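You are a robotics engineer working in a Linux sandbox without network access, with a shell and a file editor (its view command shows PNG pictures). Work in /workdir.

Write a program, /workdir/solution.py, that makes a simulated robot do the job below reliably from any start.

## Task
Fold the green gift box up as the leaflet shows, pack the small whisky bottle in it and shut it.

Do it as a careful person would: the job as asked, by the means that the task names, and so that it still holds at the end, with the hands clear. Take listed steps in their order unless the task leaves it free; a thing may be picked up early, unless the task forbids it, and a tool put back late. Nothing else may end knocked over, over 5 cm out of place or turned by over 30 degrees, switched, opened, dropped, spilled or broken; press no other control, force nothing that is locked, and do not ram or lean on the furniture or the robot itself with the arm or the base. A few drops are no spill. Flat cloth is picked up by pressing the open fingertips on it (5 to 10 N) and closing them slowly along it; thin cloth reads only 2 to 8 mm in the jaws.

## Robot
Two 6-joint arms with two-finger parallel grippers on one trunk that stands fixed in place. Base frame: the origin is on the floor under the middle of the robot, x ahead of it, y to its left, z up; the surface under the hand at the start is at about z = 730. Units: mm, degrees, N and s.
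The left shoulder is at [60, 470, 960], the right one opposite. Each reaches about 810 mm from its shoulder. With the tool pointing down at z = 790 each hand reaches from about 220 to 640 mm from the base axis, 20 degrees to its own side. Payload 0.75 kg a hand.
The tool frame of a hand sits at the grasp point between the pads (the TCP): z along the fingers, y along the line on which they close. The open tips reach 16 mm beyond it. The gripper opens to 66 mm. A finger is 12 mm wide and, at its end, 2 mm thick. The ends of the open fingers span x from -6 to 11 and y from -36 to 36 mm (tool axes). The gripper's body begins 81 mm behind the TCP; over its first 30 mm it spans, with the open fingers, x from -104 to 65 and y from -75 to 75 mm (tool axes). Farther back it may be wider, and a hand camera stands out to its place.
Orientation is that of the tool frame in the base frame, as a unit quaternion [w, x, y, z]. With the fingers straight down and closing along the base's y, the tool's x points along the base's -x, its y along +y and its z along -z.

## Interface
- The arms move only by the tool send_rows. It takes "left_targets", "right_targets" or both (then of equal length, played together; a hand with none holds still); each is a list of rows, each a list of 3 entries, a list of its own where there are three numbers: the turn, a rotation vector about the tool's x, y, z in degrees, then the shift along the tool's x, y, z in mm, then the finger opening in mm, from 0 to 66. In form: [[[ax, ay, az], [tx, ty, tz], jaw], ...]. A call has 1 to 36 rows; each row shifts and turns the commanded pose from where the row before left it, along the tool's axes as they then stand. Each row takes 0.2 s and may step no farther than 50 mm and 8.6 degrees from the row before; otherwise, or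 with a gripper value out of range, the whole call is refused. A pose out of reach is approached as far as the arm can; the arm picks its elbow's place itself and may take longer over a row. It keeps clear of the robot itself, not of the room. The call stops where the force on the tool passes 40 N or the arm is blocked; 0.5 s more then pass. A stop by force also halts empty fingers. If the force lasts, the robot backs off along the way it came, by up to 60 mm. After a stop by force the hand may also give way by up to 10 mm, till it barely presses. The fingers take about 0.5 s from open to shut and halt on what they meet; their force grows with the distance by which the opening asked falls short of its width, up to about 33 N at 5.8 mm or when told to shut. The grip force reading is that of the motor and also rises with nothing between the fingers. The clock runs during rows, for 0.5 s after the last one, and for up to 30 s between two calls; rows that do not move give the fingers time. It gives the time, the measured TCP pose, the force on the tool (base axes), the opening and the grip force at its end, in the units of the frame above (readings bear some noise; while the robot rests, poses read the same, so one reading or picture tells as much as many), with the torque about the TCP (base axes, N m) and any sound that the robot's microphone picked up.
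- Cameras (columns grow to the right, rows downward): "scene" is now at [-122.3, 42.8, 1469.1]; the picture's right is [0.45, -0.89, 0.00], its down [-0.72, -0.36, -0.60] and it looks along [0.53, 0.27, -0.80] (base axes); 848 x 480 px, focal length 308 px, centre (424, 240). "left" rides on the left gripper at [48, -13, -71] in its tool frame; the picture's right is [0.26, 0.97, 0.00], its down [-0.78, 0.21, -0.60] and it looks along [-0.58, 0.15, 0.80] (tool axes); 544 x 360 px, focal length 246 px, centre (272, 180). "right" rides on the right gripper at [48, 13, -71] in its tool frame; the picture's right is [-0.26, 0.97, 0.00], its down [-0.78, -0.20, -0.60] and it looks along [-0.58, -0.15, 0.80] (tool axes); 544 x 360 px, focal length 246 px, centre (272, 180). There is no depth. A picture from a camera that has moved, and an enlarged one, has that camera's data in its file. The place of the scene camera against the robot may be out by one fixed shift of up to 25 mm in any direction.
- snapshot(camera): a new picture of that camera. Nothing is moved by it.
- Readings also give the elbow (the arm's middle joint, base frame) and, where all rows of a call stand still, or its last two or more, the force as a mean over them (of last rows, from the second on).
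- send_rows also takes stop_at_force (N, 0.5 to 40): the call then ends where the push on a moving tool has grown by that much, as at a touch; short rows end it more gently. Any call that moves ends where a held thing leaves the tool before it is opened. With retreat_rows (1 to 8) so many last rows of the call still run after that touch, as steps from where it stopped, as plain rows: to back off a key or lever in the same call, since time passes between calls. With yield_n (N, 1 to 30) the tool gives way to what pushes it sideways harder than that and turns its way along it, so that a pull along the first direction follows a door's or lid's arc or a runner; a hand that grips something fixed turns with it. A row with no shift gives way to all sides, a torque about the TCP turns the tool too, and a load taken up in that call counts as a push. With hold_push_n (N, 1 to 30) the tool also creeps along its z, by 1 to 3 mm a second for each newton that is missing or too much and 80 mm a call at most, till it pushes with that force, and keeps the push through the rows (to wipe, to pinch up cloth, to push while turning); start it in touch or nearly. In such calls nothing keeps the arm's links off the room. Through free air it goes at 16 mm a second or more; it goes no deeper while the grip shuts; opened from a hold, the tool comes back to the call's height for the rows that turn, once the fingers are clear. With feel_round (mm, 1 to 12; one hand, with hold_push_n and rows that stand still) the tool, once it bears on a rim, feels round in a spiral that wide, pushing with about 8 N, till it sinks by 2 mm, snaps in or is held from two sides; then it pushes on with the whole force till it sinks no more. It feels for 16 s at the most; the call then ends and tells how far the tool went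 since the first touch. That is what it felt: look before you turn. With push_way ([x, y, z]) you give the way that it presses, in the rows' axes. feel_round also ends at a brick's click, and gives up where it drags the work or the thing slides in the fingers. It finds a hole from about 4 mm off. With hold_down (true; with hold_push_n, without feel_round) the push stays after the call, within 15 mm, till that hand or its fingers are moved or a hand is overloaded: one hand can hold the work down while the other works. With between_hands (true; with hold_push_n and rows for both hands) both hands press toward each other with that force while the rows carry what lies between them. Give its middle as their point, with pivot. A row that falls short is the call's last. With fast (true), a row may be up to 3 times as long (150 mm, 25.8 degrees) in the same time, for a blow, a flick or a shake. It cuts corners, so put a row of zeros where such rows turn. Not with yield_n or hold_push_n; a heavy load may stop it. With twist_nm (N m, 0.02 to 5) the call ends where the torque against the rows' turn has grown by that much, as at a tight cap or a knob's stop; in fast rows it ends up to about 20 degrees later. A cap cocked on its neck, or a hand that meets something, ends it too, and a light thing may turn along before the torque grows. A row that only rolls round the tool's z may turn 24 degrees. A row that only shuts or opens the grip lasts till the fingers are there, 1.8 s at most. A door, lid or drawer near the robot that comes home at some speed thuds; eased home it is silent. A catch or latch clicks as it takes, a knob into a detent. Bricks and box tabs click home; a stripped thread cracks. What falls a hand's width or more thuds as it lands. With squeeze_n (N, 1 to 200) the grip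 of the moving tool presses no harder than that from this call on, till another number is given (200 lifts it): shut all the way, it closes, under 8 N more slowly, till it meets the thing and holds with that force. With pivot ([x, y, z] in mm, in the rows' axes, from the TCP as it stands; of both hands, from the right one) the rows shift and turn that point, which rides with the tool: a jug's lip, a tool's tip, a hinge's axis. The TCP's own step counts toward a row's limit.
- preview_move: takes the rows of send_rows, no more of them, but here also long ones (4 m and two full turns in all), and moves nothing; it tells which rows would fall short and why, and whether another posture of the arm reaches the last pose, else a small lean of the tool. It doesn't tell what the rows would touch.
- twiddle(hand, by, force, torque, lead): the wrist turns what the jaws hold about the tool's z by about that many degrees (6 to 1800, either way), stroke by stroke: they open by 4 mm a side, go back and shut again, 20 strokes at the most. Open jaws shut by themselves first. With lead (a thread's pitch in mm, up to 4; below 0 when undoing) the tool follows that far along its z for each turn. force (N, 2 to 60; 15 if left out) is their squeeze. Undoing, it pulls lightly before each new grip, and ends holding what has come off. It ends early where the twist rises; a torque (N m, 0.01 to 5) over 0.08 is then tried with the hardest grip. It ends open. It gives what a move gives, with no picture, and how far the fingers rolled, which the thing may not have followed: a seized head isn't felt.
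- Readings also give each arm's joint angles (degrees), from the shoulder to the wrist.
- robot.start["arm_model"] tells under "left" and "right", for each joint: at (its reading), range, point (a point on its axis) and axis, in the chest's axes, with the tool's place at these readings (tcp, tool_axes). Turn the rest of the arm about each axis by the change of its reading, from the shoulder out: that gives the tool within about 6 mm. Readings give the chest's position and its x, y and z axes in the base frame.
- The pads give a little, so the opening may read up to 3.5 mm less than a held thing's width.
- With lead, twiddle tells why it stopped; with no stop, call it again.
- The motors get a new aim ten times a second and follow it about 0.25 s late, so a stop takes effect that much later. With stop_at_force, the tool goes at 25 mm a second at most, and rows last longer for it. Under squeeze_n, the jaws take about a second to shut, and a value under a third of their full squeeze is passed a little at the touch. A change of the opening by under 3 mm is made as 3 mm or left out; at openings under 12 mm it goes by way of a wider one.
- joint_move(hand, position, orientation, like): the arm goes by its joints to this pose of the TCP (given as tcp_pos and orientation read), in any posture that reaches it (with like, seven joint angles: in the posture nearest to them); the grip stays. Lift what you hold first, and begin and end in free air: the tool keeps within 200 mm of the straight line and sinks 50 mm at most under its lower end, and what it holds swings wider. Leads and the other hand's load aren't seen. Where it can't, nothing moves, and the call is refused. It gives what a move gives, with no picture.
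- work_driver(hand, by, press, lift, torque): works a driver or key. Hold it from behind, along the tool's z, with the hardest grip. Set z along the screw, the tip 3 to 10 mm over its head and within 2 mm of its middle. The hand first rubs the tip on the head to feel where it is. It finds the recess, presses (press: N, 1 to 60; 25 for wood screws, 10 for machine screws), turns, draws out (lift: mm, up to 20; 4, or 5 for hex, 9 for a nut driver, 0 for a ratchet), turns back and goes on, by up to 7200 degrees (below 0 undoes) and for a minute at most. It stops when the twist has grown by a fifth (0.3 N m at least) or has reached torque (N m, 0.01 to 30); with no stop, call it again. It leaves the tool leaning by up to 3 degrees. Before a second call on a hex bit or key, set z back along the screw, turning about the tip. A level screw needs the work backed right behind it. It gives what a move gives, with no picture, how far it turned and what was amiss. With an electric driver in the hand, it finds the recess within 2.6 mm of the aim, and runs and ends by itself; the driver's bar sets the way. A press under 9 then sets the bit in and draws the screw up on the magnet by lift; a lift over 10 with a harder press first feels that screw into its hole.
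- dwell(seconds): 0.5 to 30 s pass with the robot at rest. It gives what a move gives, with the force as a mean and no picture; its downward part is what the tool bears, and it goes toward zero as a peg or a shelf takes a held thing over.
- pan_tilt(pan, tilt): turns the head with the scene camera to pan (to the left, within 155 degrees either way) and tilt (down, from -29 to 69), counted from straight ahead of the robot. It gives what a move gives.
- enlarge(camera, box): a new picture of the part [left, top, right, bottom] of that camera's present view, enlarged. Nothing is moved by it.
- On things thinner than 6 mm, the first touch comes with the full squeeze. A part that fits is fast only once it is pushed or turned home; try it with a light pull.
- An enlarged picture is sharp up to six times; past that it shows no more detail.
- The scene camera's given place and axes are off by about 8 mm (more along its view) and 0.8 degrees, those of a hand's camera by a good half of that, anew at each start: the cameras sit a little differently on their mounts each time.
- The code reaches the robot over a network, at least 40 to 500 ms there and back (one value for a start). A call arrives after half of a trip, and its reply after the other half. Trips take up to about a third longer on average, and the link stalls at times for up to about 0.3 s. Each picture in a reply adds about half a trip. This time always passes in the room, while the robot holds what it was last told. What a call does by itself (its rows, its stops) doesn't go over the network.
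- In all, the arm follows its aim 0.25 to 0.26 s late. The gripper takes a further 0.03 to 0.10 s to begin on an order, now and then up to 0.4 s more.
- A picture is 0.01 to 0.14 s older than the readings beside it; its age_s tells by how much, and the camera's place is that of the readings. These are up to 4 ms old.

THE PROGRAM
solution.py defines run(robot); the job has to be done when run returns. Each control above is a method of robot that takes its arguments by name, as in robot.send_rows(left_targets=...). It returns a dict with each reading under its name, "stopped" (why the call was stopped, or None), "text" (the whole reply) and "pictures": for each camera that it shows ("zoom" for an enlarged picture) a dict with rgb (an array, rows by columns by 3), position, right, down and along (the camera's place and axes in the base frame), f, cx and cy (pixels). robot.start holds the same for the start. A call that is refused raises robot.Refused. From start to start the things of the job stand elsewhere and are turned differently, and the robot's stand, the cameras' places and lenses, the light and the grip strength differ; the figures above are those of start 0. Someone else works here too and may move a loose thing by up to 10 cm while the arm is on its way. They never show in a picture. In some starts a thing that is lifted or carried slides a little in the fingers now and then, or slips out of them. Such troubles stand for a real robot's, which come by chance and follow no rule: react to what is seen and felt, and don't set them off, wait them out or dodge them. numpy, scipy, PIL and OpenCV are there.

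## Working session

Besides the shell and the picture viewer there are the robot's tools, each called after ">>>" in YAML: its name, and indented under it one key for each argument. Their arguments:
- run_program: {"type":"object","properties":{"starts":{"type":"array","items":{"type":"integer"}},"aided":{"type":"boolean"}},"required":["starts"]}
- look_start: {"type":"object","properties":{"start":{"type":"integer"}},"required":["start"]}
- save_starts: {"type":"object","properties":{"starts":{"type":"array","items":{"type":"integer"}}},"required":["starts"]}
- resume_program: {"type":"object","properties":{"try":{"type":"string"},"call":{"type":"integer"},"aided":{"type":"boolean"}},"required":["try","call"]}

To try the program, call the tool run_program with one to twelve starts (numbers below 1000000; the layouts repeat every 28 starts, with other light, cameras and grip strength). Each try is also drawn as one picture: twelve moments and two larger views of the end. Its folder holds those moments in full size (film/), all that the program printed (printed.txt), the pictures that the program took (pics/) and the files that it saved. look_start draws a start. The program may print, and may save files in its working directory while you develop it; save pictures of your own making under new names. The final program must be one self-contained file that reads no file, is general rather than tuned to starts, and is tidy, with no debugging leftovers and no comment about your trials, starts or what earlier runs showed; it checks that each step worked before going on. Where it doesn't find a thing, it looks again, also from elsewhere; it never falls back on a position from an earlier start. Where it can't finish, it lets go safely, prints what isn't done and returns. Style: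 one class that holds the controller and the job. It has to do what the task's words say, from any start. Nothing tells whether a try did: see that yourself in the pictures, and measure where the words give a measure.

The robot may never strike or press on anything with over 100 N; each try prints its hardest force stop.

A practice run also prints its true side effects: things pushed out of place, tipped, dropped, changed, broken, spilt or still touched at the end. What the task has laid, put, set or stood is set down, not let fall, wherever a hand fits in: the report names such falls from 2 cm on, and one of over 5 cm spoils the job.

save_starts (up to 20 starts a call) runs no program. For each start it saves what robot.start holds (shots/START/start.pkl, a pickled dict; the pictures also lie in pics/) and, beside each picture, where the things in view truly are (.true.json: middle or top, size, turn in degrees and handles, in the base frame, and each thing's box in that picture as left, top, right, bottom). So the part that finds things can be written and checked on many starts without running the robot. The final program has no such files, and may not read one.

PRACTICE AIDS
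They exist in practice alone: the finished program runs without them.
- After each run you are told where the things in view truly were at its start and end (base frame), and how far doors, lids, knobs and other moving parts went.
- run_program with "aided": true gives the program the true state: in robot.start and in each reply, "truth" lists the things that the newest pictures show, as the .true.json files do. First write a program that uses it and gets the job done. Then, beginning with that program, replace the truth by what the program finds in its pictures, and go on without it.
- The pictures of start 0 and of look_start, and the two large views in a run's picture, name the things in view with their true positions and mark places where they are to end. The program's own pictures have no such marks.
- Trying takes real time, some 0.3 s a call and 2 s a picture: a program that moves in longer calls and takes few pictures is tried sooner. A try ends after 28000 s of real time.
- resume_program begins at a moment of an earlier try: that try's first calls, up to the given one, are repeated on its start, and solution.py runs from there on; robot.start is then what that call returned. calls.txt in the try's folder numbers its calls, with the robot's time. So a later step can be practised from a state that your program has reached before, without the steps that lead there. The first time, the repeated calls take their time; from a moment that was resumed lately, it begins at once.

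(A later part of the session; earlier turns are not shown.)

```bash
cd /workdir && cat src/00_head.py src/10_motion.py
```

```text
"""Folds the green roll-end gift box, lays the whisky bottle in it and shuts the lid.

Lengths are in mm, angles in degrees. The box frame has its origin in the middle of the box's floor at table height,
X along the long side, Y toward the lid and Z up. A hand's pose is that of the point between its fingertips.
"""
import re
from types import SimpleNamespace

import cv2
import numpy as np
from scipy.optimize import least_squares
from scipy.spatial.transform import Rotation

HANDS = ("left", "right")
SIDE = {"left": -1, "right": 1}                          # sign of a hand's own side along the box's X
UP = np.array([0., 0., 1.])
TABLE = 730.
CARD = 1.6
TIP = 16.                                                # the fingertips reach this far beyond the TCP
JOINTS = [0, 1, 3, 4, 5, 6]                              # entries of a joint reading that move
FRICTION = np.array([.22, .70, .45, .15, .10, .35])      # degrees that a joint trails its command
SAG = np.array([0., -.4, .3, 0., -.2, 0.])               # degrees by which a command must lead against gravity
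GIVE = np.array([.8, .216, .25, 3., 1.5, 5.])            # degrees that a joint yields per N m

# Right half of the flat blank's outline, from the front wall's notch round to the tuck flap.
OUTLINE = np.array([
    (0, -81.4), (7.8, -84.6), (11, -92.4), (78.4, -92.4), (78.4, -91), (100.5, -89.5), (124.5, -75), (124.5, -56),
    (121, -52.5), (122.8, -51), (122.8, -48.5), (167, -45.5), (167, 45.5), (122.8, 48.5), (122.8, 51), (121, 52.5),
    (124.5, 56), (124.5, 75), (100.5, 89.5), (78.4, 91), (78.4, 93), (72.6, 93), (72.6, 95), (81, 98), (90.5, 108),
    (105.3, 135.5), (105.3, 175.5), (72.6, 187), (72.6, 192.3), (67.8, 192.3), (67.8, 206), (65.5, 216), (57, 225.5),
    (46, 228.7), (0, 228.7)])


# Panels of the blank: the panel that each hangs on, the middle of its crease, and its outline when flat.
PANELS = {
    "floor": (None, (0, 0), [(80.8, -51), (80.8, 51)]),
    "front": ("floor", (0, -51), [(0, -81.4), (7.8, -84.6), (11, -92.4), (78.4, -92.4), (78.4, -51)]),
    "back": ("floor", (0, 51), [(78.4, 51), (78.4, 93)]),
    "lid": ("back", (0, 93), [(72.6, 93), (72.6, 192.3)]),
    "tuck": ("lid", (0, 192.3), [(67.8, 192.3), (67.8, 206), (65.5, 216), (57, 225.5), (46, 228.7)])}
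PANELS = {name: (parent, crease, half + [(-x, y) for x, y in half[::-1] if x])
          for name, (parent, crease, half) in PANELS.items()}
PANELS.update({
    f"{hand} {name}": (parent.format(hand), (side * crease[0], crease[1]), [(side * x, y) for x, y in outline[::side]])
    for hand, side in SIDE.items() for name, (parent, crease, outline) in {
        "front ear": ("front", (78.4, -72.5), [(78.4, -91), (100.5, -89.5), (124.5, -75), (124.5, -56), (121, -52.5),
                                               (78.4, -52.5)]),
        "back ear": ("back", (78.4, 72.5), [(78.4, 52.5), (121, 52.5), (124.5, 56), (124.5, 75), (100.5, 89.5),
                                            (78.4, 91)]),
        "outer": ("floor", (80.8, 0), [(80.8, -51), (122.8, -51), (122.8, 51), (80.8, 51)]),
        "top": ("{} outer", (122.8, 0), [(122.8, -48.5), (127.7, -48.2), (127.7, 48.2), (122.8, 48.5)]),
        "inner": ("{} top", (127.7, 0), [(127.7, -48.2), (167, -45.5), (167, 45.5), (127.7, 48.2)]),
        "wing": ("lid", (72.6, 142), [(72.6, 95), (81, 98), (90.5, 108), (105.3, 135.5), (105.3, 175.5),
                                      (72.6, 187)])}.items()})


class Failed(Exception):
    """A step could not be done."""


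def unit(v):
    v = np.asarray(v, float)
    return v / np.maximum(np.linalg.norm(v, axis=-1, keepdims=True), 1e-9)


def turn(vector):
    """Rotation matrix of a rotation vector in degrees."""
    return cv2.Rodrigues(np.radians(np.asarray(vector, float)))[0]


def turn_of(matrix):
    """Rotation vector in degrees of a rotation matrix."""
    return np.degrees(Rotation.from_matrix(matrix).as_rotvec())


def nearest_rotation(matrix):
    u, _, vt = np.linalg.svd(matrix)
    return u @ vt


def cross(a, b):
    return a[..., [1, 2, 0]] * b[..., [2, 0, 1]] - a[..., [2, 0, 1]] * b[..., [1, 2, 0]]


def lean(tilt, heading, roll=0.):
    """Tool axes with the fingers `tilt` off straight down toward `heading`; at roll 0 the hand camera is underneath."""
    return turn([0, 0, heading]) @ turn([0, 180 - tilt, 0]) @ turn([0, 0, roll])


def wrap(angle, period=360.):
    return (angle + period / 2) % period - period / 2


def fold(angles):
    """Turn and shift that take each panel from the flat blank to its place at these crease angles."""
    places = {}
    for name, (parent, (x, y), _) in PANELS.items():
        rot, shift = places.get(parent, (np.eye(3), np.zeros(3)))
        if parent:
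            crease, outward = np.array([x, y, CARD / 2]), np.array([np.sign(x), 0 if x else np.sign(y), 0])
            bend = turn(cross(outward, UP) * angles.get(name, 0.))
            rot, shift = rot @ bend, shift + rot @ (crease - bend @ crease)
        places[name] = rot, shift
    return places


class GiftBoxJob:
    """Controller for the two arms and the steps of the job."""

    def __init__(self, robot):
        self.robot = robot
        self.now = dict(robot.start)
        self.arm = {hand: self.new_arm(hand, robot.start["arm_model"][hand]) for hand in HANDS}
        for hand, arm in self.arm.items():
            arm.sent = self.reading(hand)
            arm.q = self.joints(hand)
            arm.goal = self.pose(hand)
        self.box = None
        self.clicks = 0

    # ---------------------------------------------------------------- kinematics

    def new_arm(self, hand, model):
        chest = np.array(self.now["chest position"], float)
        axes = nearest_rotation(np.array(model["tool_axes"]).T)
        return SimpleNamespace(
            zero=np.array(model["at"])[JOINTS], limits=np.array(model["range"])[JOINTS],
            points=np.array(model["point"])[JOINTS] + chest, axes=unit(np.array(model["axis"])[JOINTS]),
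            tip=np.array(model["tcp"]) + chest + TIP * axes[:, 2], tool=axes,
            offset=np.zeros(6), mount=np.zeros(6), bias=SAG.copy(), band=FRICTION.copy(), way=np.zeros(6),
            jaw=float(self.now[hand + "_grip_width"]), push=np.zeros(3))

    def chain(self, hand, q):
        """Fingertip, tool axes, and the joints' points and axes at the joint angles q."""
        arm = self.arm[hand]
        rot, shift, points, axes = np.eye(3), np.zeros(3), np.empty((6, 3)), np.empty((6, 3))
        for j in range(6):
            points[j], axes[j] = rot @ arm.points[j] + shift, rot @ arm.axes[j]
            rot = rot @ turn(arm.axes[j] * (q[j] - arm.zero[j]))
            shift = points[j] - rot @ arm.points[j]
        return rot @ arm.tip + shift, rot @ arm.tool, points, axes

    def solve(self, hand, position, axes, q):
        """Joint angles near q that reach a pose, and the miss in mm."""
        low, high = self.arm[hand].limits.T
        for _ in range(50):
            tip, tool, points, spins = self.chain(hand, q)
            miss = np.r_[position - tip, 200 * cv2.Rodrigues(axes @ tool.T)[0].ravel()]
            if np.abs(miss).max() < .03:
                break
            jacobian = np.c_[cross(spins, tip - points), 200 * spins].T
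            step = np.degrees(np.linalg.solve(jacobian.T @ jacobian + 16 * np.eye(6), jacobian.T @ miss))
            q = np.clip(q + step / max(1, np.abs(step).max() / 20), low, high)
        return q, np.abs(miss).max()

    def posture(self, hand, position, axes):
        """Joint angles that reach a pose with the elbow up and the wrist bent forward, or None."""
        arm, side = self.arm[hand], SIDE[hand]
        wrist = position - 216 * axes[:, 2] - arm.points[1]
        bend = np.degrees(np.arccos(min(np.linalg.norm(wrist) / 606, .98)))
        sink = np.degrees(np.arctan2(-wrist[2], np.hypot(*wrist[:2])))
        q = np.array([side * np.degrees(np.arctan2(wrist[1], wrist[0])), 78.8 + sink - bend, 11.2 + 2 * bend, 0, 0, 0])
        along = axes[:, 2] @ self.chain(hand, q)[1]
        q[3:5] = np.degrees([side * np.arctan2(along[1], along[0]), np.arccos(np.clip(along[2], -1, 1))])
        q[5] = side * turn_of(self.chain(hand, q)[1].T @ axes)[2]
        q, miss = self.solve(hand, position, axes, np.clip(q, *arm.limits.T))
        return q if miss < 1 and (np.abs(q[[3, 5]]) < 172).all() else None

    def reading(self, hand):
        """Fingertip pose as the motors tell it."""
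        w, x, y, z = self.now[hand + "_orientation"]
        axes = Rotation.from_quat([x, y, z, w]).as_matrix()
        return np.array(self.now[hand + "_tcp_pos"]) + TIP * axes[:, 2], axes

    def joints(self, hand):
        return self.solve(hand, *self.reading(hand), np.array(self.now[hand + "_joint angles"])[JOINTS])[0]

    def pose(self, hand):
        """Fingertip pose with the joints' offsets taken into account."""
        return self.chain(hand, self.joints(hand) + self.arm[hand].offset)[:2]

    # ---------------------------------------------------------------- motion

    def call(self, control, **arguments):
        reply = getattr(self.robot, control)(**arguments)
        self.now.update(reply)
        self.clicks += bool(re.search(r"heard:.*click", reply["text"]))
        return reply

    def row(self, hand, position, axes, jaw, push):
        """Rows that bring a hand to a pose; the command leads each joint by its friction and by the push asked for."""
        arm = self.arm[hand]
        q, miss = self.solve(hand, position, axes, arm.q + arm.offset)
        if miss > 5:
            raise Failed(f"the {hand} hand cannot reach {np.round(position)}")
        tip, _, points, spins = self.chain(hand, q)
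        q = q - arm.offset
        moves = np.abs(q - arm.q) > .04
        arm.way = np.where(moves, np.sign(q - arm.q), arm.way)
        arm.q = np.where(moves, q, arm.q)
        lead = arm.bias + arm.way * arm.band + GIVE * (cross(spins, tip - points) @ push) / 1000
        aim, aim_axes = self.chain(hand, np.clip(q + lead, *(arm.limits + [.3, -.3]).T))[:2]
        sent, sent_axes = arm.sent
        shift = aim - TIP * aim_axes[:, 2] - (sent - TIP * sent_axes[:, 2])
        spin = turn_of(sent_axes.T @ aim_axes)
        count = int(max(np.linalg.norm(shift) // 49.5, np.linalg.norm(spin) // 8.5)) + 1
        arm.sent, arm.goal, arm.jaw, arm.push = (aim, aim_axes), (position, axes), jaw, push
        return [[(spin / count).tolist(), ((sent_axes @ turn(spin * k / count)).T @ shift / count).tolist(), float(jaw)]
                for k in range(count)]

    def play(self, paths, free=True, carrying=False, **options):
        """Runs lists of (position, axes, jaw, push), one entry a row, for one hand or for both together."""
        rows, entries = {hand: [] for hand in paths}, []
        begin = {hand: self.joints(hand) for hand in paths}
        for hand in paths:
            if not self.arm[hand].push.any():
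                self.arm[hand].q = begin[hand]
        for k in range(max(map(len, paths.values()))):
            for hand, path in paths.items():
                if k < len(path):
                    rows[hand] += self.row(hand, *path[k])
            entries += [k] * (max(map(len, rows.values())) - len(entries))
            for hand, own in rows.items():
                own += [[[0, 0, 0], [0, 0, 0], self.arm[hand].jaw]] * (len(entries) - len(own))
        for k in range(0, len(entries), 36):
            targets = {hand + "_targets": own[k:k + 36] for hand, own in rows.items()}
            stopped = self.call("send_rows", **targets, **options)["stopped"]
            if stopped:
                for hand in paths:
                    arm = self.arm[hand]
                    arm.sent, arm.goal, arm.push = self.reading(hand), self.pose(hand), np.zeros(3)
                number = re.search(r"row (\d+)", stopped)
                if carrying or not number or "left the tool" not in stopped:
                    raise Failed(stopped)
                rest = entries[min(k + int(number[1]), len(entries) - 1)]      # card has snapped out of a pinch: go on
                return self.play({hand: path[rest:] or path[-1:] for hand, path in paths.items()}, False, **options)
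        for hand in paths:
            arm = self.arm[hand]
            if free and not arm.push.any():
                q = self.joints(hand)
                short = np.clip(arm.q - q, -.8, .8) * (np.abs(arm.q - begin[hand]) > .1)
                arm.bias = np.clip(arm.bias + .6 * short, SAG - .9, SAG + .9)
                arm.band = np.clip(arm.band + .15 * short * arm.way, .5 * FRICTION, 1.6 * FRICTION)

    def line(self, start, position=None, axes=None, jaw=None, push=None, speed=25., spin=6., ease=True):
        """Path from a path entry (or a hand's present goal) to a pose, at `speed` mm and `spin` degrees a row."""
        if isinstance(start, str):
            arm = self.arm[start]
            start = (*arm.goal, arm.jaw, arm.push)
        old, old_axes, old_jaw, old_push = start
        new = old if position is None else np.asarray(position, float)
        rotation = np.zeros(3) if axes is None else turn_of(old_axes.T @ axes)
        push = np.zeros(3) if push is None else np.asarray(push, float)
        rows = max(np.linalg.norm(new - old) / speed, np.linalg.norm(rotation) / spin,
                   np.linalg.norm(push - old_push) / 4, 1)
        parts = np.linspace(0, 1, int(np.ceil(rows)) + 1)[1:]
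        if ease and np.linalg.norm(new - old) * parts[0] > 6:
            parts = np.r_[parts[:-1], 1 - .45 * parts[0], 1 - .15 * parts[0], 1]
        return [(old + f * (new - old), old_axes @ turn(f * rotation), old_jaw if jaw is None else jaw,
                 old_push + f * (push - old_push)) for f in parts]

    def swing(self, hand, position, axes, jaw=None):
        """Path through free air along which the joints turn evenly, so that the wrist never meets its stops."""
        arm = self.arm[hand]
        begin, end = self.joints(hand) + arm.offset, self.posture(hand, position, axes)
        if end is None:
            raise Failed(f"the {hand} hand cannot reach {np.round(position)}")
        count = int(max(np.abs(end - begin).max() / 7, np.linalg.norm(position - arm.goal[0]) / 35)) + 1
        parts = np.r_[np.arange(1, count) / count, 1 - .45 / count, 1 - .15 / count, 1]
        path = []
        for f in parts:
            tip, tool = self.chain(hand, begin + f * (end - begin))[:2]
            tip[2] = max(tip[2], arm.goal[0][2] + f * (position[2] - arm.goal[0][2]))
            path.append((tip, tool, arm.jaw if jaw is None else jaw, np.zeros(3)))
        return path

    def route(self, hand, *legs):
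        """Path through several legs, each a dict of the arguments of line()."""
        path = []
        for k, leg in enumerate(legs):
            path += self.line(path[-1] if path else hand, **{"ease": k == len(legs) - 1, **leg})
        return path

    def go(self, hand, position=None, axes=None, jaw=None, free=True, **how):
        self.play({hand: self.line(hand, position, axes, jaw, **how)}, free)

    def miss(self, hand):
        return self.pose(hand)[0] - self.arm[hand].goal[0]

    def settle(self, *hands, within=1.):
        """Corrects free hands until they stand on their goals."""
        for _ in range(4):
            off = [hand for hand in hands if np.linalg.norm(self.miss(hand)) > within]
            if not off:
                return
            self.play({hand: self.line(hand) for hand in off})

    # ---------------------------------------------------------------- box frame

    def at(self, x, y, z):
        """Point of the box frame in the base frame."""
        return turn([0, 0, self.box[2]]) @ [x, y, z] + [self.box[0], self.box[1], TABLE]

    def local(self, point):
        return (np.asarray(point) - self.at(0, 0, 0)) @ turn([0, 0, self.box[2]])

    def aimed(self, tilt, heading, roll=0.):
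        """lean() with the heading counted from the box's X."""
        return lean(tilt, heading + self.box[2], roll)
```

```bash
cd /workdir && cat src/30_hands.py src/40_walls.py src/50_sides.py
```

```text
    # ---------------------------------------------------------------- ways of using a hand

    def spot(self, panel, x, y, out, angles):
        """Base-frame place of the flat blank's point (x, y), `out` mm off the panel's outer face, at these angles."""
        rot, shift = fold(angles)[panel]
        return self.at(*(rot @ [x, y, -out] + shift))

    def way(self, x, y, z):
        """Direction of the box frame in the base frame."""
        return turn([0, 0, self.box[2]]) @ [x, y, z]

    @staticmethod
    def lower_pad(point, axes, jaw):
        """Where a hand stands when the end of its lower finger's pad is at the point."""
        return point + axes[:, 1] * np.sign(axes[2, 1]) * jaw / 2

    def approach(self, hand, position, axes, jaw, *more):
        """Swings a free hand to a pose, goes on through more points and settles on the last."""
        path = self.swing(hand, position, axes, jaw)
        for k, point in enumerate(more):
            path += self.line(path[-1], point, speed=20., ease=k == len(more) - 1)
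        self.play({hand: path})
        self.settle(hand)

    def withdraw(self, hand, *shifts):
        """Takes a hand off the work by these steps along the box's axes, and up to where it waits."""
        if self.arm[hand].push[2] < -4:
            self.go(hand, push=-2 * UP)
        position, axes = self.pose(hand)
        self.arm[hand].goal = position, axes
        steps = position + np.cumsum([self.way(*shift) for shift in shifts], axis=0)
        self.play({hand: self.route(hand, *[dict(position=step, speed=20. if k else 8.) for k, step in enumerate(steps)])},
                  free=False)
        side = -SIDE[hand]
        self.play({hand: self.swing(hand, np.array([370., 250. * side, TABLE + 210]), lean(20, -70 * side))})

    def hold(self, hand, x, y, axes, jaw=60., force=16., height=CARD):
        """Presses the box on the table with both fingertips."""
        over = self.at(x, y, height + 13)
        self.approach(hand, over - 90 * axes[:, 2] + 40 * UP, axes, jaw, over)
        self.go(hand, self.at(x, y, height + 6 * abs(axes[2, 0])), push=[0, 0, -force], speed=4.)

    def effort(self, hand):
        """Force that a hand exerts, going by how far its soft joints have given way."""
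        arm = self.arm[hand]
        tip, _, points, spins = self.chain(hand, arm.q + arm.offset)
        levers = cross(spins, tip - points)
        return arm.push - np.linalg.solve(levers.T * np.radians(GIVE) @ levers / 1000, self.miss(hand))

    def bear(self, hand, way, within=.7):
        """Pushes harder or less hard along a direction until a loaded hand stands on its goal."""
        for _ in range(5):
            short = -self.miss(hand) @ way
            if abs(short) < within:
                return
            self.go(hand, push=self.arm[hand].push + np.clip(.7 * short, -3, 3) * way)

    def pry(self, hand, x, jaw):
        """Lifts the flat front wall's edge by the friction of one finger's pad.

        A stroke that slips over the edge leaves a small gap, which helps the next one."""
        axes, inward = self.aimed(10, 90, -90), self.way(0, 1, 0)
        edge = self.lower_pad(self.at(x, -92.4, 0), axes, jaw)
        self.approach(hand, edge - 5 * inward + 90 * UP, axes, jaw, edge - 5 * inward + 8 * UP)
        for attempt in range(12):
            self.go(hand, edge - 5 * inward + 5 * UP)
            self.settle(hand, within=1.5)
            self.play({hand: self.route(hand, dict(position=edge - 5 * inward, push=-2 * UP, speed=3.),
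                                        dict(position=edge, push=4 * inward - 1.2 * UP, speed=1.5),
                                        dict(push=4 * inward - .6 * UP))})
            touch = self.pose(hand)[0]
            for ahead, height, speed in (.6, 10, .5), (4, 20, .7):
                self.go(hand, edge + ahead * inward + height * UP, push=4 * inward, speed=speed, ease=False)
                print('pry', attempt, (self.pose(hand)[0] - touch) @ turn([0, 0, self.box[2]]), self.tr().get('F'))
                if (self.pose(hand)[0] - touch) @ inward > ahead + 4:
                    break
            else:
                return
            self.go(hand, edge - 10 * inward + 12 * UP, speed=5., free=False)
        raise Failed("no finger got under the front wall")

    def pinch_front(self, hand):
        """Takes the upright front wall between the fingers, with their tips on the table."""
        grip, axes = self.at(15 * SIDE[hand], -51, 14), self.aimed(41, 90 + 90 * SIDE[hand])
        self.approach(hand, grip - 110 * axes[:, 2] + 20 * UP, axes, 32., grip + 40 * UP, grip)
        self.play({hand: self.line(hand, jaw=0.) * 3})

    def press_front(self, hand, down):
        """Sets the pinched box down and holds its floor on the table with the finger that is inside the front wall."""
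        self.go(hand, down, speed=6.)
        self.play({hand: self.line(hand, jaw=24.) * 3})
        self.go(hand, [*down[:2], TABLE + 3.5], push=-20 * UP, speed=3.)

    def drag(self, grips, goal):
        """Slides the box to the pose `goal` under the fingertips of one hand, or turns it too under those of both."""
        for hand, (x, y) in grips.items():
            self.hold(hand, x, y, lean(35, 55 * SIDE[hand]), jaw=12., force=9.)
        begin, paths = self.box, {hand: [] for hand in grips}
        change = np.r_[goal[:2] - begin[:2], wrap(goal[2] - begin[2])]
        middle = np.mean([*grips.values()], axis=0)
        first = self.at(*middle, 0)
        self.box = begin + change
        last = self.at(*middle, 0)
        parts = np.linspace(0, 1, int(max(np.linalg.norm(last - first) / 10, abs(change[2]) / 4)) + 4)
        for hand in grips:
            position, axes = self.arm[hand].goal
            points = np.array([first + f * (last - first) + turn([0, 0, f * change[2]]) @ (position - first) for f in parts])
            for point, way in zip(points, unit(np.gradient(points, axis=0))):
                paths[hand].append((point, axes, 12., 4 * way - 9 * UP))
            paths[hand] += [paths[hand][-1], (*paths[hand][-1][:3], -9 * UP)]
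        self.play(paths)
        for hand in grips:
            self.withdraw(hand, (0, 0, 40))

    # ---------------------------------------------------------------- front and back walls

    def raise_front(self):
        """Lifts the front wall and bends it well past upright, since the crease springs back by about half."""
        hand, x, jaw = "right", 30., 28.
        self.pry(hand, x, jaw)
        path = []
        for angle in np.r_[26:60:2, 60:160:5, 162]:
            axes = self.aimed(np.interp(angle, [26, 55], [10, 28]), 90, -90)
            point = self.spot("front", x, -51 - np.interp(angle, [26, 50, 70], [41.4, 36, 34]), 0, {"front": angle})
            inward, across = turn([-angle, 0, 0])[:, 1:].T
            push = np.interp(angle, [26, 45, 70], [4, 2, 0]) * inward + angle / 55 * across
            path.append((self.lower_pad(point, axes, jaw), axes, jaw, self.way(*push)))
        self.play({hand: path})
        self.bear(hand, -UP)
        self.peek('front max'); self.show(hand)
        self.play({hand: [(*entry[:3], np.zeros(3)) for entry in path[-2:18:-2]]}, free=False)
        self.withdraw(hand, (0, -20, 10), (0, -20, 80))

    def lift_back(self):
        """Lifts the lid by a wing, close to the back wall, until that wall stays half up."""
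        hand, jaw = "right", 34.
        axes = self.aimed(52, 170, 90)
        self.pinch_front("left")
        down = self.arm["left"].goal[0]
        self.go("left", down + 45 * UP, speed=6.)
        start, under = (self.lower_pad(self.at(x, 108, 3), axes, jaw) for x in (112, 74))
        self.approach(hand, start + self.way(30, 0, 100), axes, jaw, start + 10 * UP, start)
        self.go(hand, under, speed=5., free=False); self.peek('under', self.at(80,110,10),100); self.show(hand)
        self.press_front("left", down); self.locate('held')
        path = []
        for angle in range(15, 96, 5):
            axes = self.aimed(55, np.interp(angle, [10, 95], [170, 188]), 100 - angle)
            point = self.spot("back", 74, 106, np.interp(angle, [15, 80], [8, 0]), {"back": angle})
            path.append((point + axes[:, 1] * jaw / 2, axes, jaw, np.zeros(3)))
        for k in range(0, len(path), 4):
            self.play({hand: path[k:k + 4]}, free=False); self.peek('lift', self.at(40,80,40),150); self.show(hand)
        self.play({hand: path[-2:3:-2]}, free=False)
        self.withdraw(hand, (35, 0, 14), (40, 0, 60))
        self.withdraw("left", (-15, 0, 40), (-15, 0, 40))

    def bend_back(self, begin, peak):
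        """Pushes the back wall over to `peak` with the shut fingers."""
        def place(angle, off=0.):
            tilt, heading, x, y, out = (np.interp(angle, [45, 90, 125, 160], values) for values in (
                (56, 48, 40, 30), (186, 208, 208, 205), (72, 62, 45, 35), (101, 91, 87, 87), (12, 3, 3, 3)))
            push = self.way(*turn([angle, 0, 0])[:, 2]) * np.interp(angle, [60, 120, 160], [0, 2, 6]) * (not off)
            return self.spot("back", x, y, out + off, {"back": angle}), self.aimed(tilt, heading), 0., push

        hand = "right"
        start, axes = place(begin, 10)[:2]
        self.approach(hand, start + self.way(75, 10, 90), axes, 0., start + self.way(45, 5, 16), start)
        path = [place(angle) for angle in np.linspace(begin, peak, int(peak - begin) // 5)]
        for k in range(0, len(path), 4):
            self.play({hand: path[k:k + 4]}, free=False); self.peek('bend', self.at(40,30,40),150); self.show(hand)
        self.bear(hand, self.way(*turn([peak, 0, 0])[:, 2])); self.peek('max', self.at(40,30,40),150); self.show(hand)
        self.play({hand: [place(angle, 1) for angle in np.linspace(peak, 75, 12)]}, free=False)
        self.withdraw(hand, (35, 20, 25), (40, 0, 60))

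    # ---------------------------------------------------------------- ears and side walls

    def fold_flap(self, hand, crease, outward, inward, axes, sweep, gap):
        """Sweeps a flap round its crease with one finger and pinches it toward the panel it hangs on till `gap` is left.

        `sweep` lists that finger's places along `outward` (the flat flap) and `inward` (the way it folds)."""
        def place(out, ahead, jaw=None):
            jaw = jaw or max(ahead + 9, 14.)
            return dict(position=crease + out * outward + (ahead - jaw / 2) * inward, jaw=jaw)

        start = place(*sweep[0])["position"]
        self.approach(hand, start - 70 * axes[:, 2] + 50 * UP, axes, 14., start - 35 * axes[:, 2] + 10 * UP, start)
        self.play({hand: self.route(hand, *[dict(place(*point), speed=7.) for point in sweep[1:]])}, free=False)
        self.settle(hand); self.show(hand,self.brief())
        out, ahead = sweep[-1]
        self.play({hand: self.route(hand, *[place(out, ahead + f * (gap - .8 - ahead), (ahead + 9) * (1 - f) + f * gap + .01)
                                            for f in (.25, .5, .75, 1, 1, 1)])}, free=False); self.show(hand,self.brief())
        return self.route(hand, dict(place(out, ahead), speed=4.), dict(place(22, ahead), speed=8.))

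    def fold_ear(self, hand, end):
        """Folds in an ear of the front (-1) or back (1) wall. The finger follows the ear's end, which would jam on it."""
        side = SIDE[hand]
        sweep = [(22, -42), (26, -32), (33, -18), (36, -5), (33, 8), (28, 19), (17, 29), (0, 33), (-20, 32)]
        leave = self.fold_flap(hand, self.at(side * 78.4, end * 51, 17), self.way(side, 0, 0), self.way(0, -end, 0),
                               self.aimed(54, 90 + 90 * side), sweep, 10.)
        self.play({hand: leave + self.line(leave[-1], leave[-1][0] + self.way(side * 28, 0, 50))}, free=False)

    def roll_side(self, hand, holder):
        """Raises a side flap with one finger and rolls it in over the ears, while the other finger backs the outer wall."""
        side = SIDE[hand]

        def place(x, z, tilt=0., jaw=0., push=0.):
            """Path entry with the inner finger's tip at (x, z); as it comes upright, the hand leans away from the lid."""
            axes = turn(self.way(0, side * tilt, 0)) @ self.aimed(np.interp(tilt, [6, 21, 45], [30, 17, 3]), 90)
            across = self.way(side * np.cos(np.radians(tilt)), 0, -np.sin(np.radians(tilt)))
            return self.at(side * x, -5, z) + across * jaw / 2, axes, jaw, push * UP

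        def raising(angle):
            flap, back = (np.array([np.cos(a), np.sin(a)]) for a in np.radians([angle, max(angle, 61)]))
            return place(*[80.8, .8] + 87.8 * flap - np.interp(angle, [17, 60], [24, 16]) * back + back[::-1] * [3, -3], 48)

        self.pinch_front(holder)
        down = self.arm[holder].goal[0]
        self.go(holder, down + 44 * UP, speed=6.); self.peek('lifted'); self.show(holder)
        under, axes = raising(17)[:2]
        self.approach(hand, under + self.way(side * 65, 0, 100), axes, 0., under + self.way(side * 16, 0, 3))
        self.go(hand, under, speed=6., free=False); self.peek('under', self.at(side*130,0,20),130); self.show(hand)
        self.go(holder, down, push=-3 * UP, speed=6.); self.locate('down'); self.show(holder)
        self.play({hand: [raising(angle) for angle in range(17, 91, 6)] + [place(*entry) for entry in (
            (75, 73, 48, 14), (66, 69, 48, 26), (57, 62, 45, 37), (54, 58, 39, 38), (52, 54, 33, 38), (50, 49.5, 27, 37),
            (49, 45, 21, 36, -1), (49, 40.5, 16, 35, -2), (49.5, 36, 12, 34, -2), (50.5, 32, 9, 33, -3),
            (51, 28, 6, 33, -3), (52, 23, 3, 32, -3), (54, 18, 0, 31, -3), (56, 14, 0, 29, -3), (58, 12, 0, 27, -3),
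            (59, 12, 0, 26, -3))]}); self.show(hand,self.brief())
        self.bear(hand, -UP, within=2.); self.show(hand,self.brief())
        clicks = self.clicks
        for _ in range(4):
            self.play({hand: [place(x, 12) for x in (74, 76, 78, 78, 78)]}, free=False); self.show(hand,self.brief('iL','tL','iR','tR'))
            self.play({hand: [place(78, z, 0, 0, push) for z, push in ((12, 0), (12, 0), (11, -3), (9, -6), (8, -9), (7, -9))]},
                      squeeze_n=6); self.show(hand,self.brief('iL','tL','iR','tR'))
            self.play({hand: [place(78, 8)] * 3 + [place(62, 12, 0, 24)] * 3}, free=False, squeeze_n=200); self.show(hand,self.brief('iL','tL','iR','tR'))
            if self.clicks > clicks:
                break
        self.withdraw(hand, (0, -23, 40), (side * 50, -10, 30))
        self.play({holder: self.line(holder, jaw=24.) * 3}, free=False)
        self.withdraw(holder, (-side * 10, 0, 40), (-side * 30, 0, 40))
```

```bash
cd /workdir && cat src/60_lid.py dev/devbase.py dev/s15.py dev/e25.py build.sh ll lf mz
```

```text
    # ---------------------------------------------------------------- bottle and lid

    def on_lid(self, x, along, out, angle):
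        """Point `along` mm from the lid's crease and `out` mm off its outer face."""
        return self.spot("lid", x, 93 + along, out, {"back": 90, "lid": angle})

    def open_lid(self, peak):
        """Bends the lid back, so that the hand with the bottle has room."""
        hand, axes = "right", self.aimed(45, 166)
        self.pinch_front("left")
        begin = self.crease["lid"] + 14
        start = self.on_lid(54, 56, -6, begin)
        self.approach(hand, start + self.way(70, -30, 70), axes, 0., start)
        path = [(self.on_lid(54, 56, -6, angle), axes, 0., np.zeros(3)) for angle in np.arange(begin, peak, -6)]
        self.play({hand: path}, free=False); self.peek('open'); self.show(hand)
        self.play({hand: path[:len(path) // 3:-1]}, free=False)
        self.withdraw(hand, (20, -25, 25), (40, -20, 40))
        self.play({"left": self.line("left", jaw=24.) * 3}, free=False)
        self.withdraw("left", (-10, 0, 40), (-30, 0, 40))

    def pack_bottle(self, middle, heading):
        """Takes the lying bottle across its width and lays it in the box."""
        hand, along = "left", turn([0, 0, heading])[:, 0]
        facing = self.box[2] + wrap(heading - self.box[2], 180.)
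        grip = np.r_[middle[:2], TABLE + 5] - 14 * along
        self.approach(hand, grip + 110 * UP, lean(0, facing), 66., grip + 32 * UP)
        self.go(hand, grip, speed=6.); self.settle(hand); self.show(hand)
        self.play({hand: self.line(hand, jaw=0.) * 4}, free=False); self.show(hand)
        goal = self.at(-14 * np.cos(np.radians(heading - facing)), -2, 5 + CARD)
        self.play({hand: self.route(hand, dict(position=grip + 62 * UP, speed=10.),
                                    dict(position=goal + self.way(-150, 0, 60), axes=self.aimed(0, 0), speed=18.),
                                    dict(position=goal + 60 * UP, speed=15.))}, carrying=True)
        self.settle(hand); self.peek('over'); self.show(hand)
        self.go(hand, goal + 8 * UP, speed=7.); self.settle(hand); self.peek('near'); self.show(hand)
        self.go(hand, goal - 2 * UP, speed=3., free=False); self.peek('down'); self.show(hand)
        self.play({hand: self.line(hand, jaw=66.) * 4}, free=False)
        self.withdraw(hand, (0, 0, 50), (-30, -10, 50))

    def fold_wing(self, hand, holder, gap):
        """Buckles a wing forward by its edge, since the lid gives way to a push on its face, and pinches it to the lid."""
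        side, rest = SIDE[hand], self.crease["lid"]

        def place(angle, lid, off=0., slack=9., force=0.):
            slant = np.interp(angle, [55, 110], [32, 0])
            wing, back, across = (np.array([np.cos(a), np.sin(a)])
                                  for a in np.radians([angle, max(angle, slant + 18), slant - 90]))
            tip = 33 * wing - 11 * back + back[::-1] * [1, -1] * (np.interp(angle, [50, 100], [2.6, 2]) + off)
            jaw = max(slack - tip @ across, 4.)
            out, ahead = tip + across * jaw / 2
            axes = turn(self.way(lid, 0, 0)) @ self.aimed(68, 90 + side * (90 - slant))
            return self.on_lid(side * (72.6 + out), 62, -CARD / 2 - ahead, lid), axes, jaw, self.way(-side * force, 0, 0)

        lid = max(rest + 18, -8)
        self.hold(holder, -side * 12, -10, self.aimed(45, 90 - side * 62), jaw=14., force=13., height=30.6); self.locate('held')
        start, axes, jaw = place(0, rest, 12)[:3]
        self.approach(hand, start + self.way(side * 70, -10, 50), axes, jaw, start + self.way(side * 25, 0, 0), start)
        path = [place(0, rest, off) for off in (8, 4)]
        path += [place(10 * f, rest + f * (lid - rest), force=2 * f) for f in np.linspace(0, 1, 7)]
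        path += [place(angle, lid, 0, np.interp(angle, [90, 110], [9, 3]), np.interp(angle, [20, 110], [2.5, 4.5]))
                 for angle in range(16, 125, 8)]
        for k in range(0, len(path), 3):
            self.play({hand: path[k:k + 3]}, free=False); self.show(hand,self.brief())
        self.peek('swept', self.at(40*side,40,90),130)
        axes = path[-1][1]
        shut = self.on_lid(side * 54, 62, CARD - gap / 2, lid)
        self.play({hand: [(shut, axes, jaw, self.way(-side * 3, 0, 0)) for jaw in (18., 14., gap, gap, gap)]}); self.show(hand,self.brief())
        self.play({hand: [place(angle, lid, 1) for angle in (135, 120, 120)]}, free=False)
        self.withdraw(hand, (side * 45, 0, 12), (side * 40, 0, 30))
        self.withdraw(holder, (-side * 15, -8, 30), (-side * 30, -15, 30))

    def on_tuck(self, lid, tuck, tilt, jaw, off=0., force=0.):
        """Path entry with the right hand's lower finger on the tuck flap: on its edge, or once it is flat enough, its face."""
        flap, back, ahead = (np.array([0, -np.sin(a), np.cos(a)]) for a in np.radians([lid + tuck, max(lid + tuck, tilt + 19), lid]))
        edge = self.on_lid(-20, 99.3, -CARD / 2, lid) + self.way(*36.4 * flap)
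        tip = edge + self.way(*-11 * back + cross(back, np.array([1., 0, 0])) * (2.4 + off))
        axes = self.aimed(tilt, 90, -90)
        return self.lower_pad(tip, axes, jaw), axes, jaw, force * unit(self.at(-20, 51, 43) - tip)

    def fold_tuck(self, peak):
        """Buckles the tuck flap forward by pressing on its edge, and brings the lid half way down."""
        hand, rest = "right", self.crease["lid"]
        lid = max(rest + 20, 8)
        start, axes = self.on_tuck(rest, 0, 60, 10., 10)[:2]
        self.approach(hand, start + self.way(0, -50, 40), axes, 10., start)
        path = [self.on_tuck(rest, 0, 60, 10., off) for off in (6, 3)]
        path += [self.on_tuck(rest + f * (lid - rest), 10 * f, 60, 10., force=1 + 3 * f) for f in np.linspace(0, 1, 10)]
        path += [self.on_tuck(lid, tuck, 60, 10., force=4) for tuck in np.linspace(18, peak, 12)]
        path += [self.on_tuck(lid + f * (50 - lid), peak - 38 * min(3 * f, 1), 60 - 10 * f, 10., force=max(4 - 12 * f, 1))
                 for f in np.linspace(.1, 1, 12)]
        for k in range(0, len(path), 4):
            self.play({hand: path[k:k + 4]}, free=False); self.show(hand,self.brief())
            if k in (8,20): self.peek('tuck', self.at(0,30,120),130)
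        self.play({hand: [self.on_tuck(lid, peak - 45, 50, 10., 2) for lid in range(45, 5, -8)]}, free=False)
        self.withdraw(hand, (0, -30, 20))

    def shut_lid(self):
        """Guides the tuck flap in behind the front wall, with the left hand as a stop behind the box, and presses the lid home."""
        hand, lid, tuck = "right", self.crease["lid"], self.crease["tuck"]
        self.hold("left", -24, 60, self.aimed(48, -22), jaw=0., force=10., height=0.); self.locate('stop')
        start, axes = self.on_tuck(lid, tuck, 45, 30., 12)[:2]
        self.approach(hand, start + self.way(0, -30, 50), axes, 30., start)
        path = [self.on_tuck(*entry[:2], 45, 30., force=entry[2]) for leg in (
            np.linspace((lid, tuck, 0), (56, tuck + 14, 1), 8), np.linspace((57, tuck + 20, 2), (62, 108, 5), 8),
            np.linspace((64, 108, 5), (76, 106, 5), 5)) for entry in leg]
        for k in range(0, len(path), 3):
            self.play({hand: path[k:k + 3]}, free=False); self.show(hand,self.brief())
            if k>10: self.peek('guide',self.at(0,0,50),130)
        upper = -15 * axes[:, 1] * np.sign(axes[2, 1])
        self.play({hand: self.route(hand, dict(position=self.at(-20, -39, 60) + upper, speed=4.),
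                                    dict(position=self.at(-20, -39, 43) + upper, push=-6 * UP, speed=3.))}); self.show(hand,self.brief())
        self.peek('pressed',self.at(0,0,50),130)
        self.withdraw(hand, (0, -15, 30), (0, -20, 40))
        self.withdraw("left", (-10, 15, 20), (-30, 10, 50))


import pickle, builtins, time
np.set_printoptions(precision=1,suppress=True,linewidth=200)
_LOG=open('log.txt','w')
def print(*a,**k): builtins.print(*a,**k,file=_LOG,flush=True)
SHORT={'front wall':'F','back wall':'B','lid':'lid','tuck flap':'tuck','left lid wing':'wL','right lid wing':'wR','left front ear':'efL','right front ear':'efR','left back ear':'ebL','right back ear':'ebR','left outer wall':'oL','right outer wall':'oR','left wall top':'tL','right wall top':'tR','left inner wall':'iL','right inner wall':'iR'}
def _proj(p,P):
    d=np.array(P,float)-p['position']; z=d@p['along']
    return np.stack([p['cx']+p['f']*(d@p['right'])/z,p['cy']+p['f']*(d@p['down'])/z],-1)
class Dev(GiftBoxJob):
    scn=None; clicks=0
    def call(s,control,**a):
        r=super().call(control,**a); s.ncall=getattr(s,'ncall',0)+1
        if 'scene' in r.get('pictures',{}): s.scn=r['pictures']['scene']
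        for l in r.get('text','').split('\n'):
            if any(w in l for w in('sound','click','thud','short','heard','crack','slid','clear')): print('  !!',l[:200])
        return r
    def tr(s):
        o={}
        for t in s.now.get('truth',[]):
            if 'now' in t and 'gift' in t['name']: o[SHORT[t['name'][15:]]]=round(t['now'],1 if abs(t['now'])<10 else None)
            elif t['name']=='green gift box': o['box']=(*t['centre'],t['yaw'],t['tilt'])
            elif 'whisky' in t['name']: o['bottle']=(*t['centre'],t['yaw'],t['tilt'])
        return o
    def brief(s,*keys):
        o=s.tr(); old=getattr(s,'_old',{}); s._old=o
        return ' '.join(f'{k}={v}' for k,v in sorted(o.items()) if k not in('box','bottle') and (k in keys or abs(v-old.get(k,v+9))>1.5))
    def peek(s,tag="",P=None,w=190):
        if s.scn is None: s.call('snapshot',camera='scene')
        c=_proj(s.scn,s.at(0,0,30) if P is None else P); h=w*480/848
        s.call('enlarge',camera='scene',box=[int(c[0]-w/2),int(c[1]-h/2),int(c[0]+w/2),int(c[1]+h/2)])
        o=s.tr()
        if 'box' in o: o['box']=str(s.truepose())+(f" z{o['box'][2]} tilt{o['box'][4]}" if o['box'][4] else '')
        print(f'#{s.ncall}',tag,' '.join(f'{k}={o[k]}' for k in sorted(o) if o[k]!=0 and (k!='bottle' or getattr(s,'showb',0)))); return o
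    def show(s,h,tag=''):
        R=turn([0,0,s.box[2]])
        print(f'#{s.ncall}',tag,h[0],'at',s.local(s.pose(h)[0]),'miss',s.miss(h)@R,'E',s.effort(h)@R,'w',s.now[h+'_grip_width'])
    def angles(s):
        return {t['name'][15:].replace(' wall top',' top').replace(' wall','').replace(' lid wing',' wing').replace(' flap',''):t['now'] for t in s.now.get('truth',[]) if 'now' in t and 'gift' in t['name']}
    def truepose(s):
        a=s.angles(); pl=fold(a); A=[];B=[]
        for t in s.now['truth']:
            if 'now' in t and 'gift' in t['name']:
                n=t['name'][15:].replace(' wall top',' top').replace(' wall','').replace(' lid wing',' wing').replace(' flap','')
                p=PANELS[n][0]; ok=True
                while p!='floor': ok&=p in a; p=PANELS[p][0]
                if ok: A.append((pl[n][0]@[*PANELS[n][1],.8]+pl[n][1])[:2]); B.append(t['pivot'][:2])
        A=np.array(A)@[1,1j];B=np.array(B)@[1,1j]
        y=np.angle(((B-B.mean())*(A-A.mean()).conj()).sum()); c=B.mean()-np.exp(1j*y)*A.mean()
        return np.array([c.real,c.imag,np.degrees(y)])
    def truebox(s):
        s.box=s.truepose()+s.shift
    def save(s,name):
        pickle.dump({k:v for k,v in s.__dict__.items() if k not in('robot',)},open(f'state_{name}.pkl','wb')); print('saved',name,'at call',s.ncall)
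    @classmethod
    def load(cls,robot,path):
        s=cls.__new__(cls); s.__dict__.update(pickle.load(open(path,'rb'))); s.robot=robot; s.now.update(robot.start); return s
def quiet(j):
    j.call('pan_tilt',pan=-120,tilt=-20); j.call('snapshot',camera='scene')
def locate(s,tag='',w=200):
    s.peek(tag,s.at(0,30,20),w); s.truebox()
Dev.locate=locate
def truebox(s):
    s.box=s.truepose()+s.shift; s.crease={**getattr(s,'crease',{}),**s.angles()}
Dev.truebox=truebox
def locate(s,tag='',w=220):
    s.peek(tag,s.at(0,30,getattr(s,'lookz',20)),w); s.truebox()
Dev.locate=locate
def setup15(robot):
    j=Dev(robot)
    j.arm['left'].offset=np.array([-1.12,-.19,.2,1.31,1.36,.2]); j.arm['right'].offset=np.array([.27,.11,-.1,1.03,-1.63,2.46])
    for h in HANDS: j.arm[h].goal=j.pose(h)
    j.box=np.array([384,-45.9,-82.73])
    j.call('pan_tilt',pan=-5,tilt=55)
    j.peek('start',w=200); j.shift=j.box-j.truepose()
    return j
L,R='left','right'
def hold(j,h,x,y,f=20,jaw=45,tilt=40,heading=None):
    ax=j.aimed(tilt,(0 if h==L else 180) if heading is None else heading,0)
    j.play({h:j.swing(h,j.at(x,y,70),ax,jaw)})
    j.go(h,j.at(x,y,14)); j.settle(h)
    j.go(h,j.at(x,y,1.6+6*np.sin(np.radians(tilt))),push=[0,0,-f],speed=4); j.show(h,'hold')
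def pad(j,tilt,heading,roll,jaw):
    ax=j.aimed(tilt,heading,roll); yy=ax[:,1]*-np.sign(ax[2,1])
    return ax,yy*jaw/2
def run(robot):
    j=Dev.load(robot,'/workdir/runs/037_start15/state_packed.pkl'); at=j.at; j.showb=0; j.lookz=80
    j.crease['lid']=-31
    j.fold_wing(R,L,6); j.crease['lid']=-15; j.locate('wingR'); j.save('wingR')
    j.fold_wing(L,R,7); j.crease['lid']=-8; j.locate('wingL'); j.save('wings')
    if len(__import__('sys').argv)>1 and 'dry' in __import__('sys').argv[0]:
        j.crease.update({'left wing':90,'right wing':90})
        j.fold_tuck(100); j.crease.update(lid=24,tuck=53); j.shut_lid()
    quiet(j)
#!/bin/bash
# ./build.sh dev/exp.py  -> solution.py with dev helpers;  ./build.sh final -> clean program
cd /workdir
if [ "$1" = final ]; then cat src/*.py > solution.py; else cat $(ls src/*.py | grep -v 99_) dev/devbase.py "$@" > solution.py; fi
python3 -m py_compile solution.py
#!/bin/bash
cat $(ls -d /workdir/runs/* | tail -1)/log.txt | tr -s ' ' | cut -c1-${1:-200}
#!/bin/bash
./ll ${2:-200} | sed -E 's/ (eb|ef|i|o|t)[LR]=(8[6-9]|9[01])//g; s/ wL=0.2//; s/ [iot][LR]=-?0.[0-9]//g; s/ [FB]=(8[6-9]|9[01])//g' | tail -${1:-30}
#!/bin/bash
# mz N cols width : montage of the last N zoom pictures of the last run
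rm -f /tmp/m.png; python3 /workdir/dev/mont.py ${2:-3} ${3:-520} $(ls $(ls -d /workdir/runs/* | tail -1)/pics/*zoom.png | tail -$1)
```

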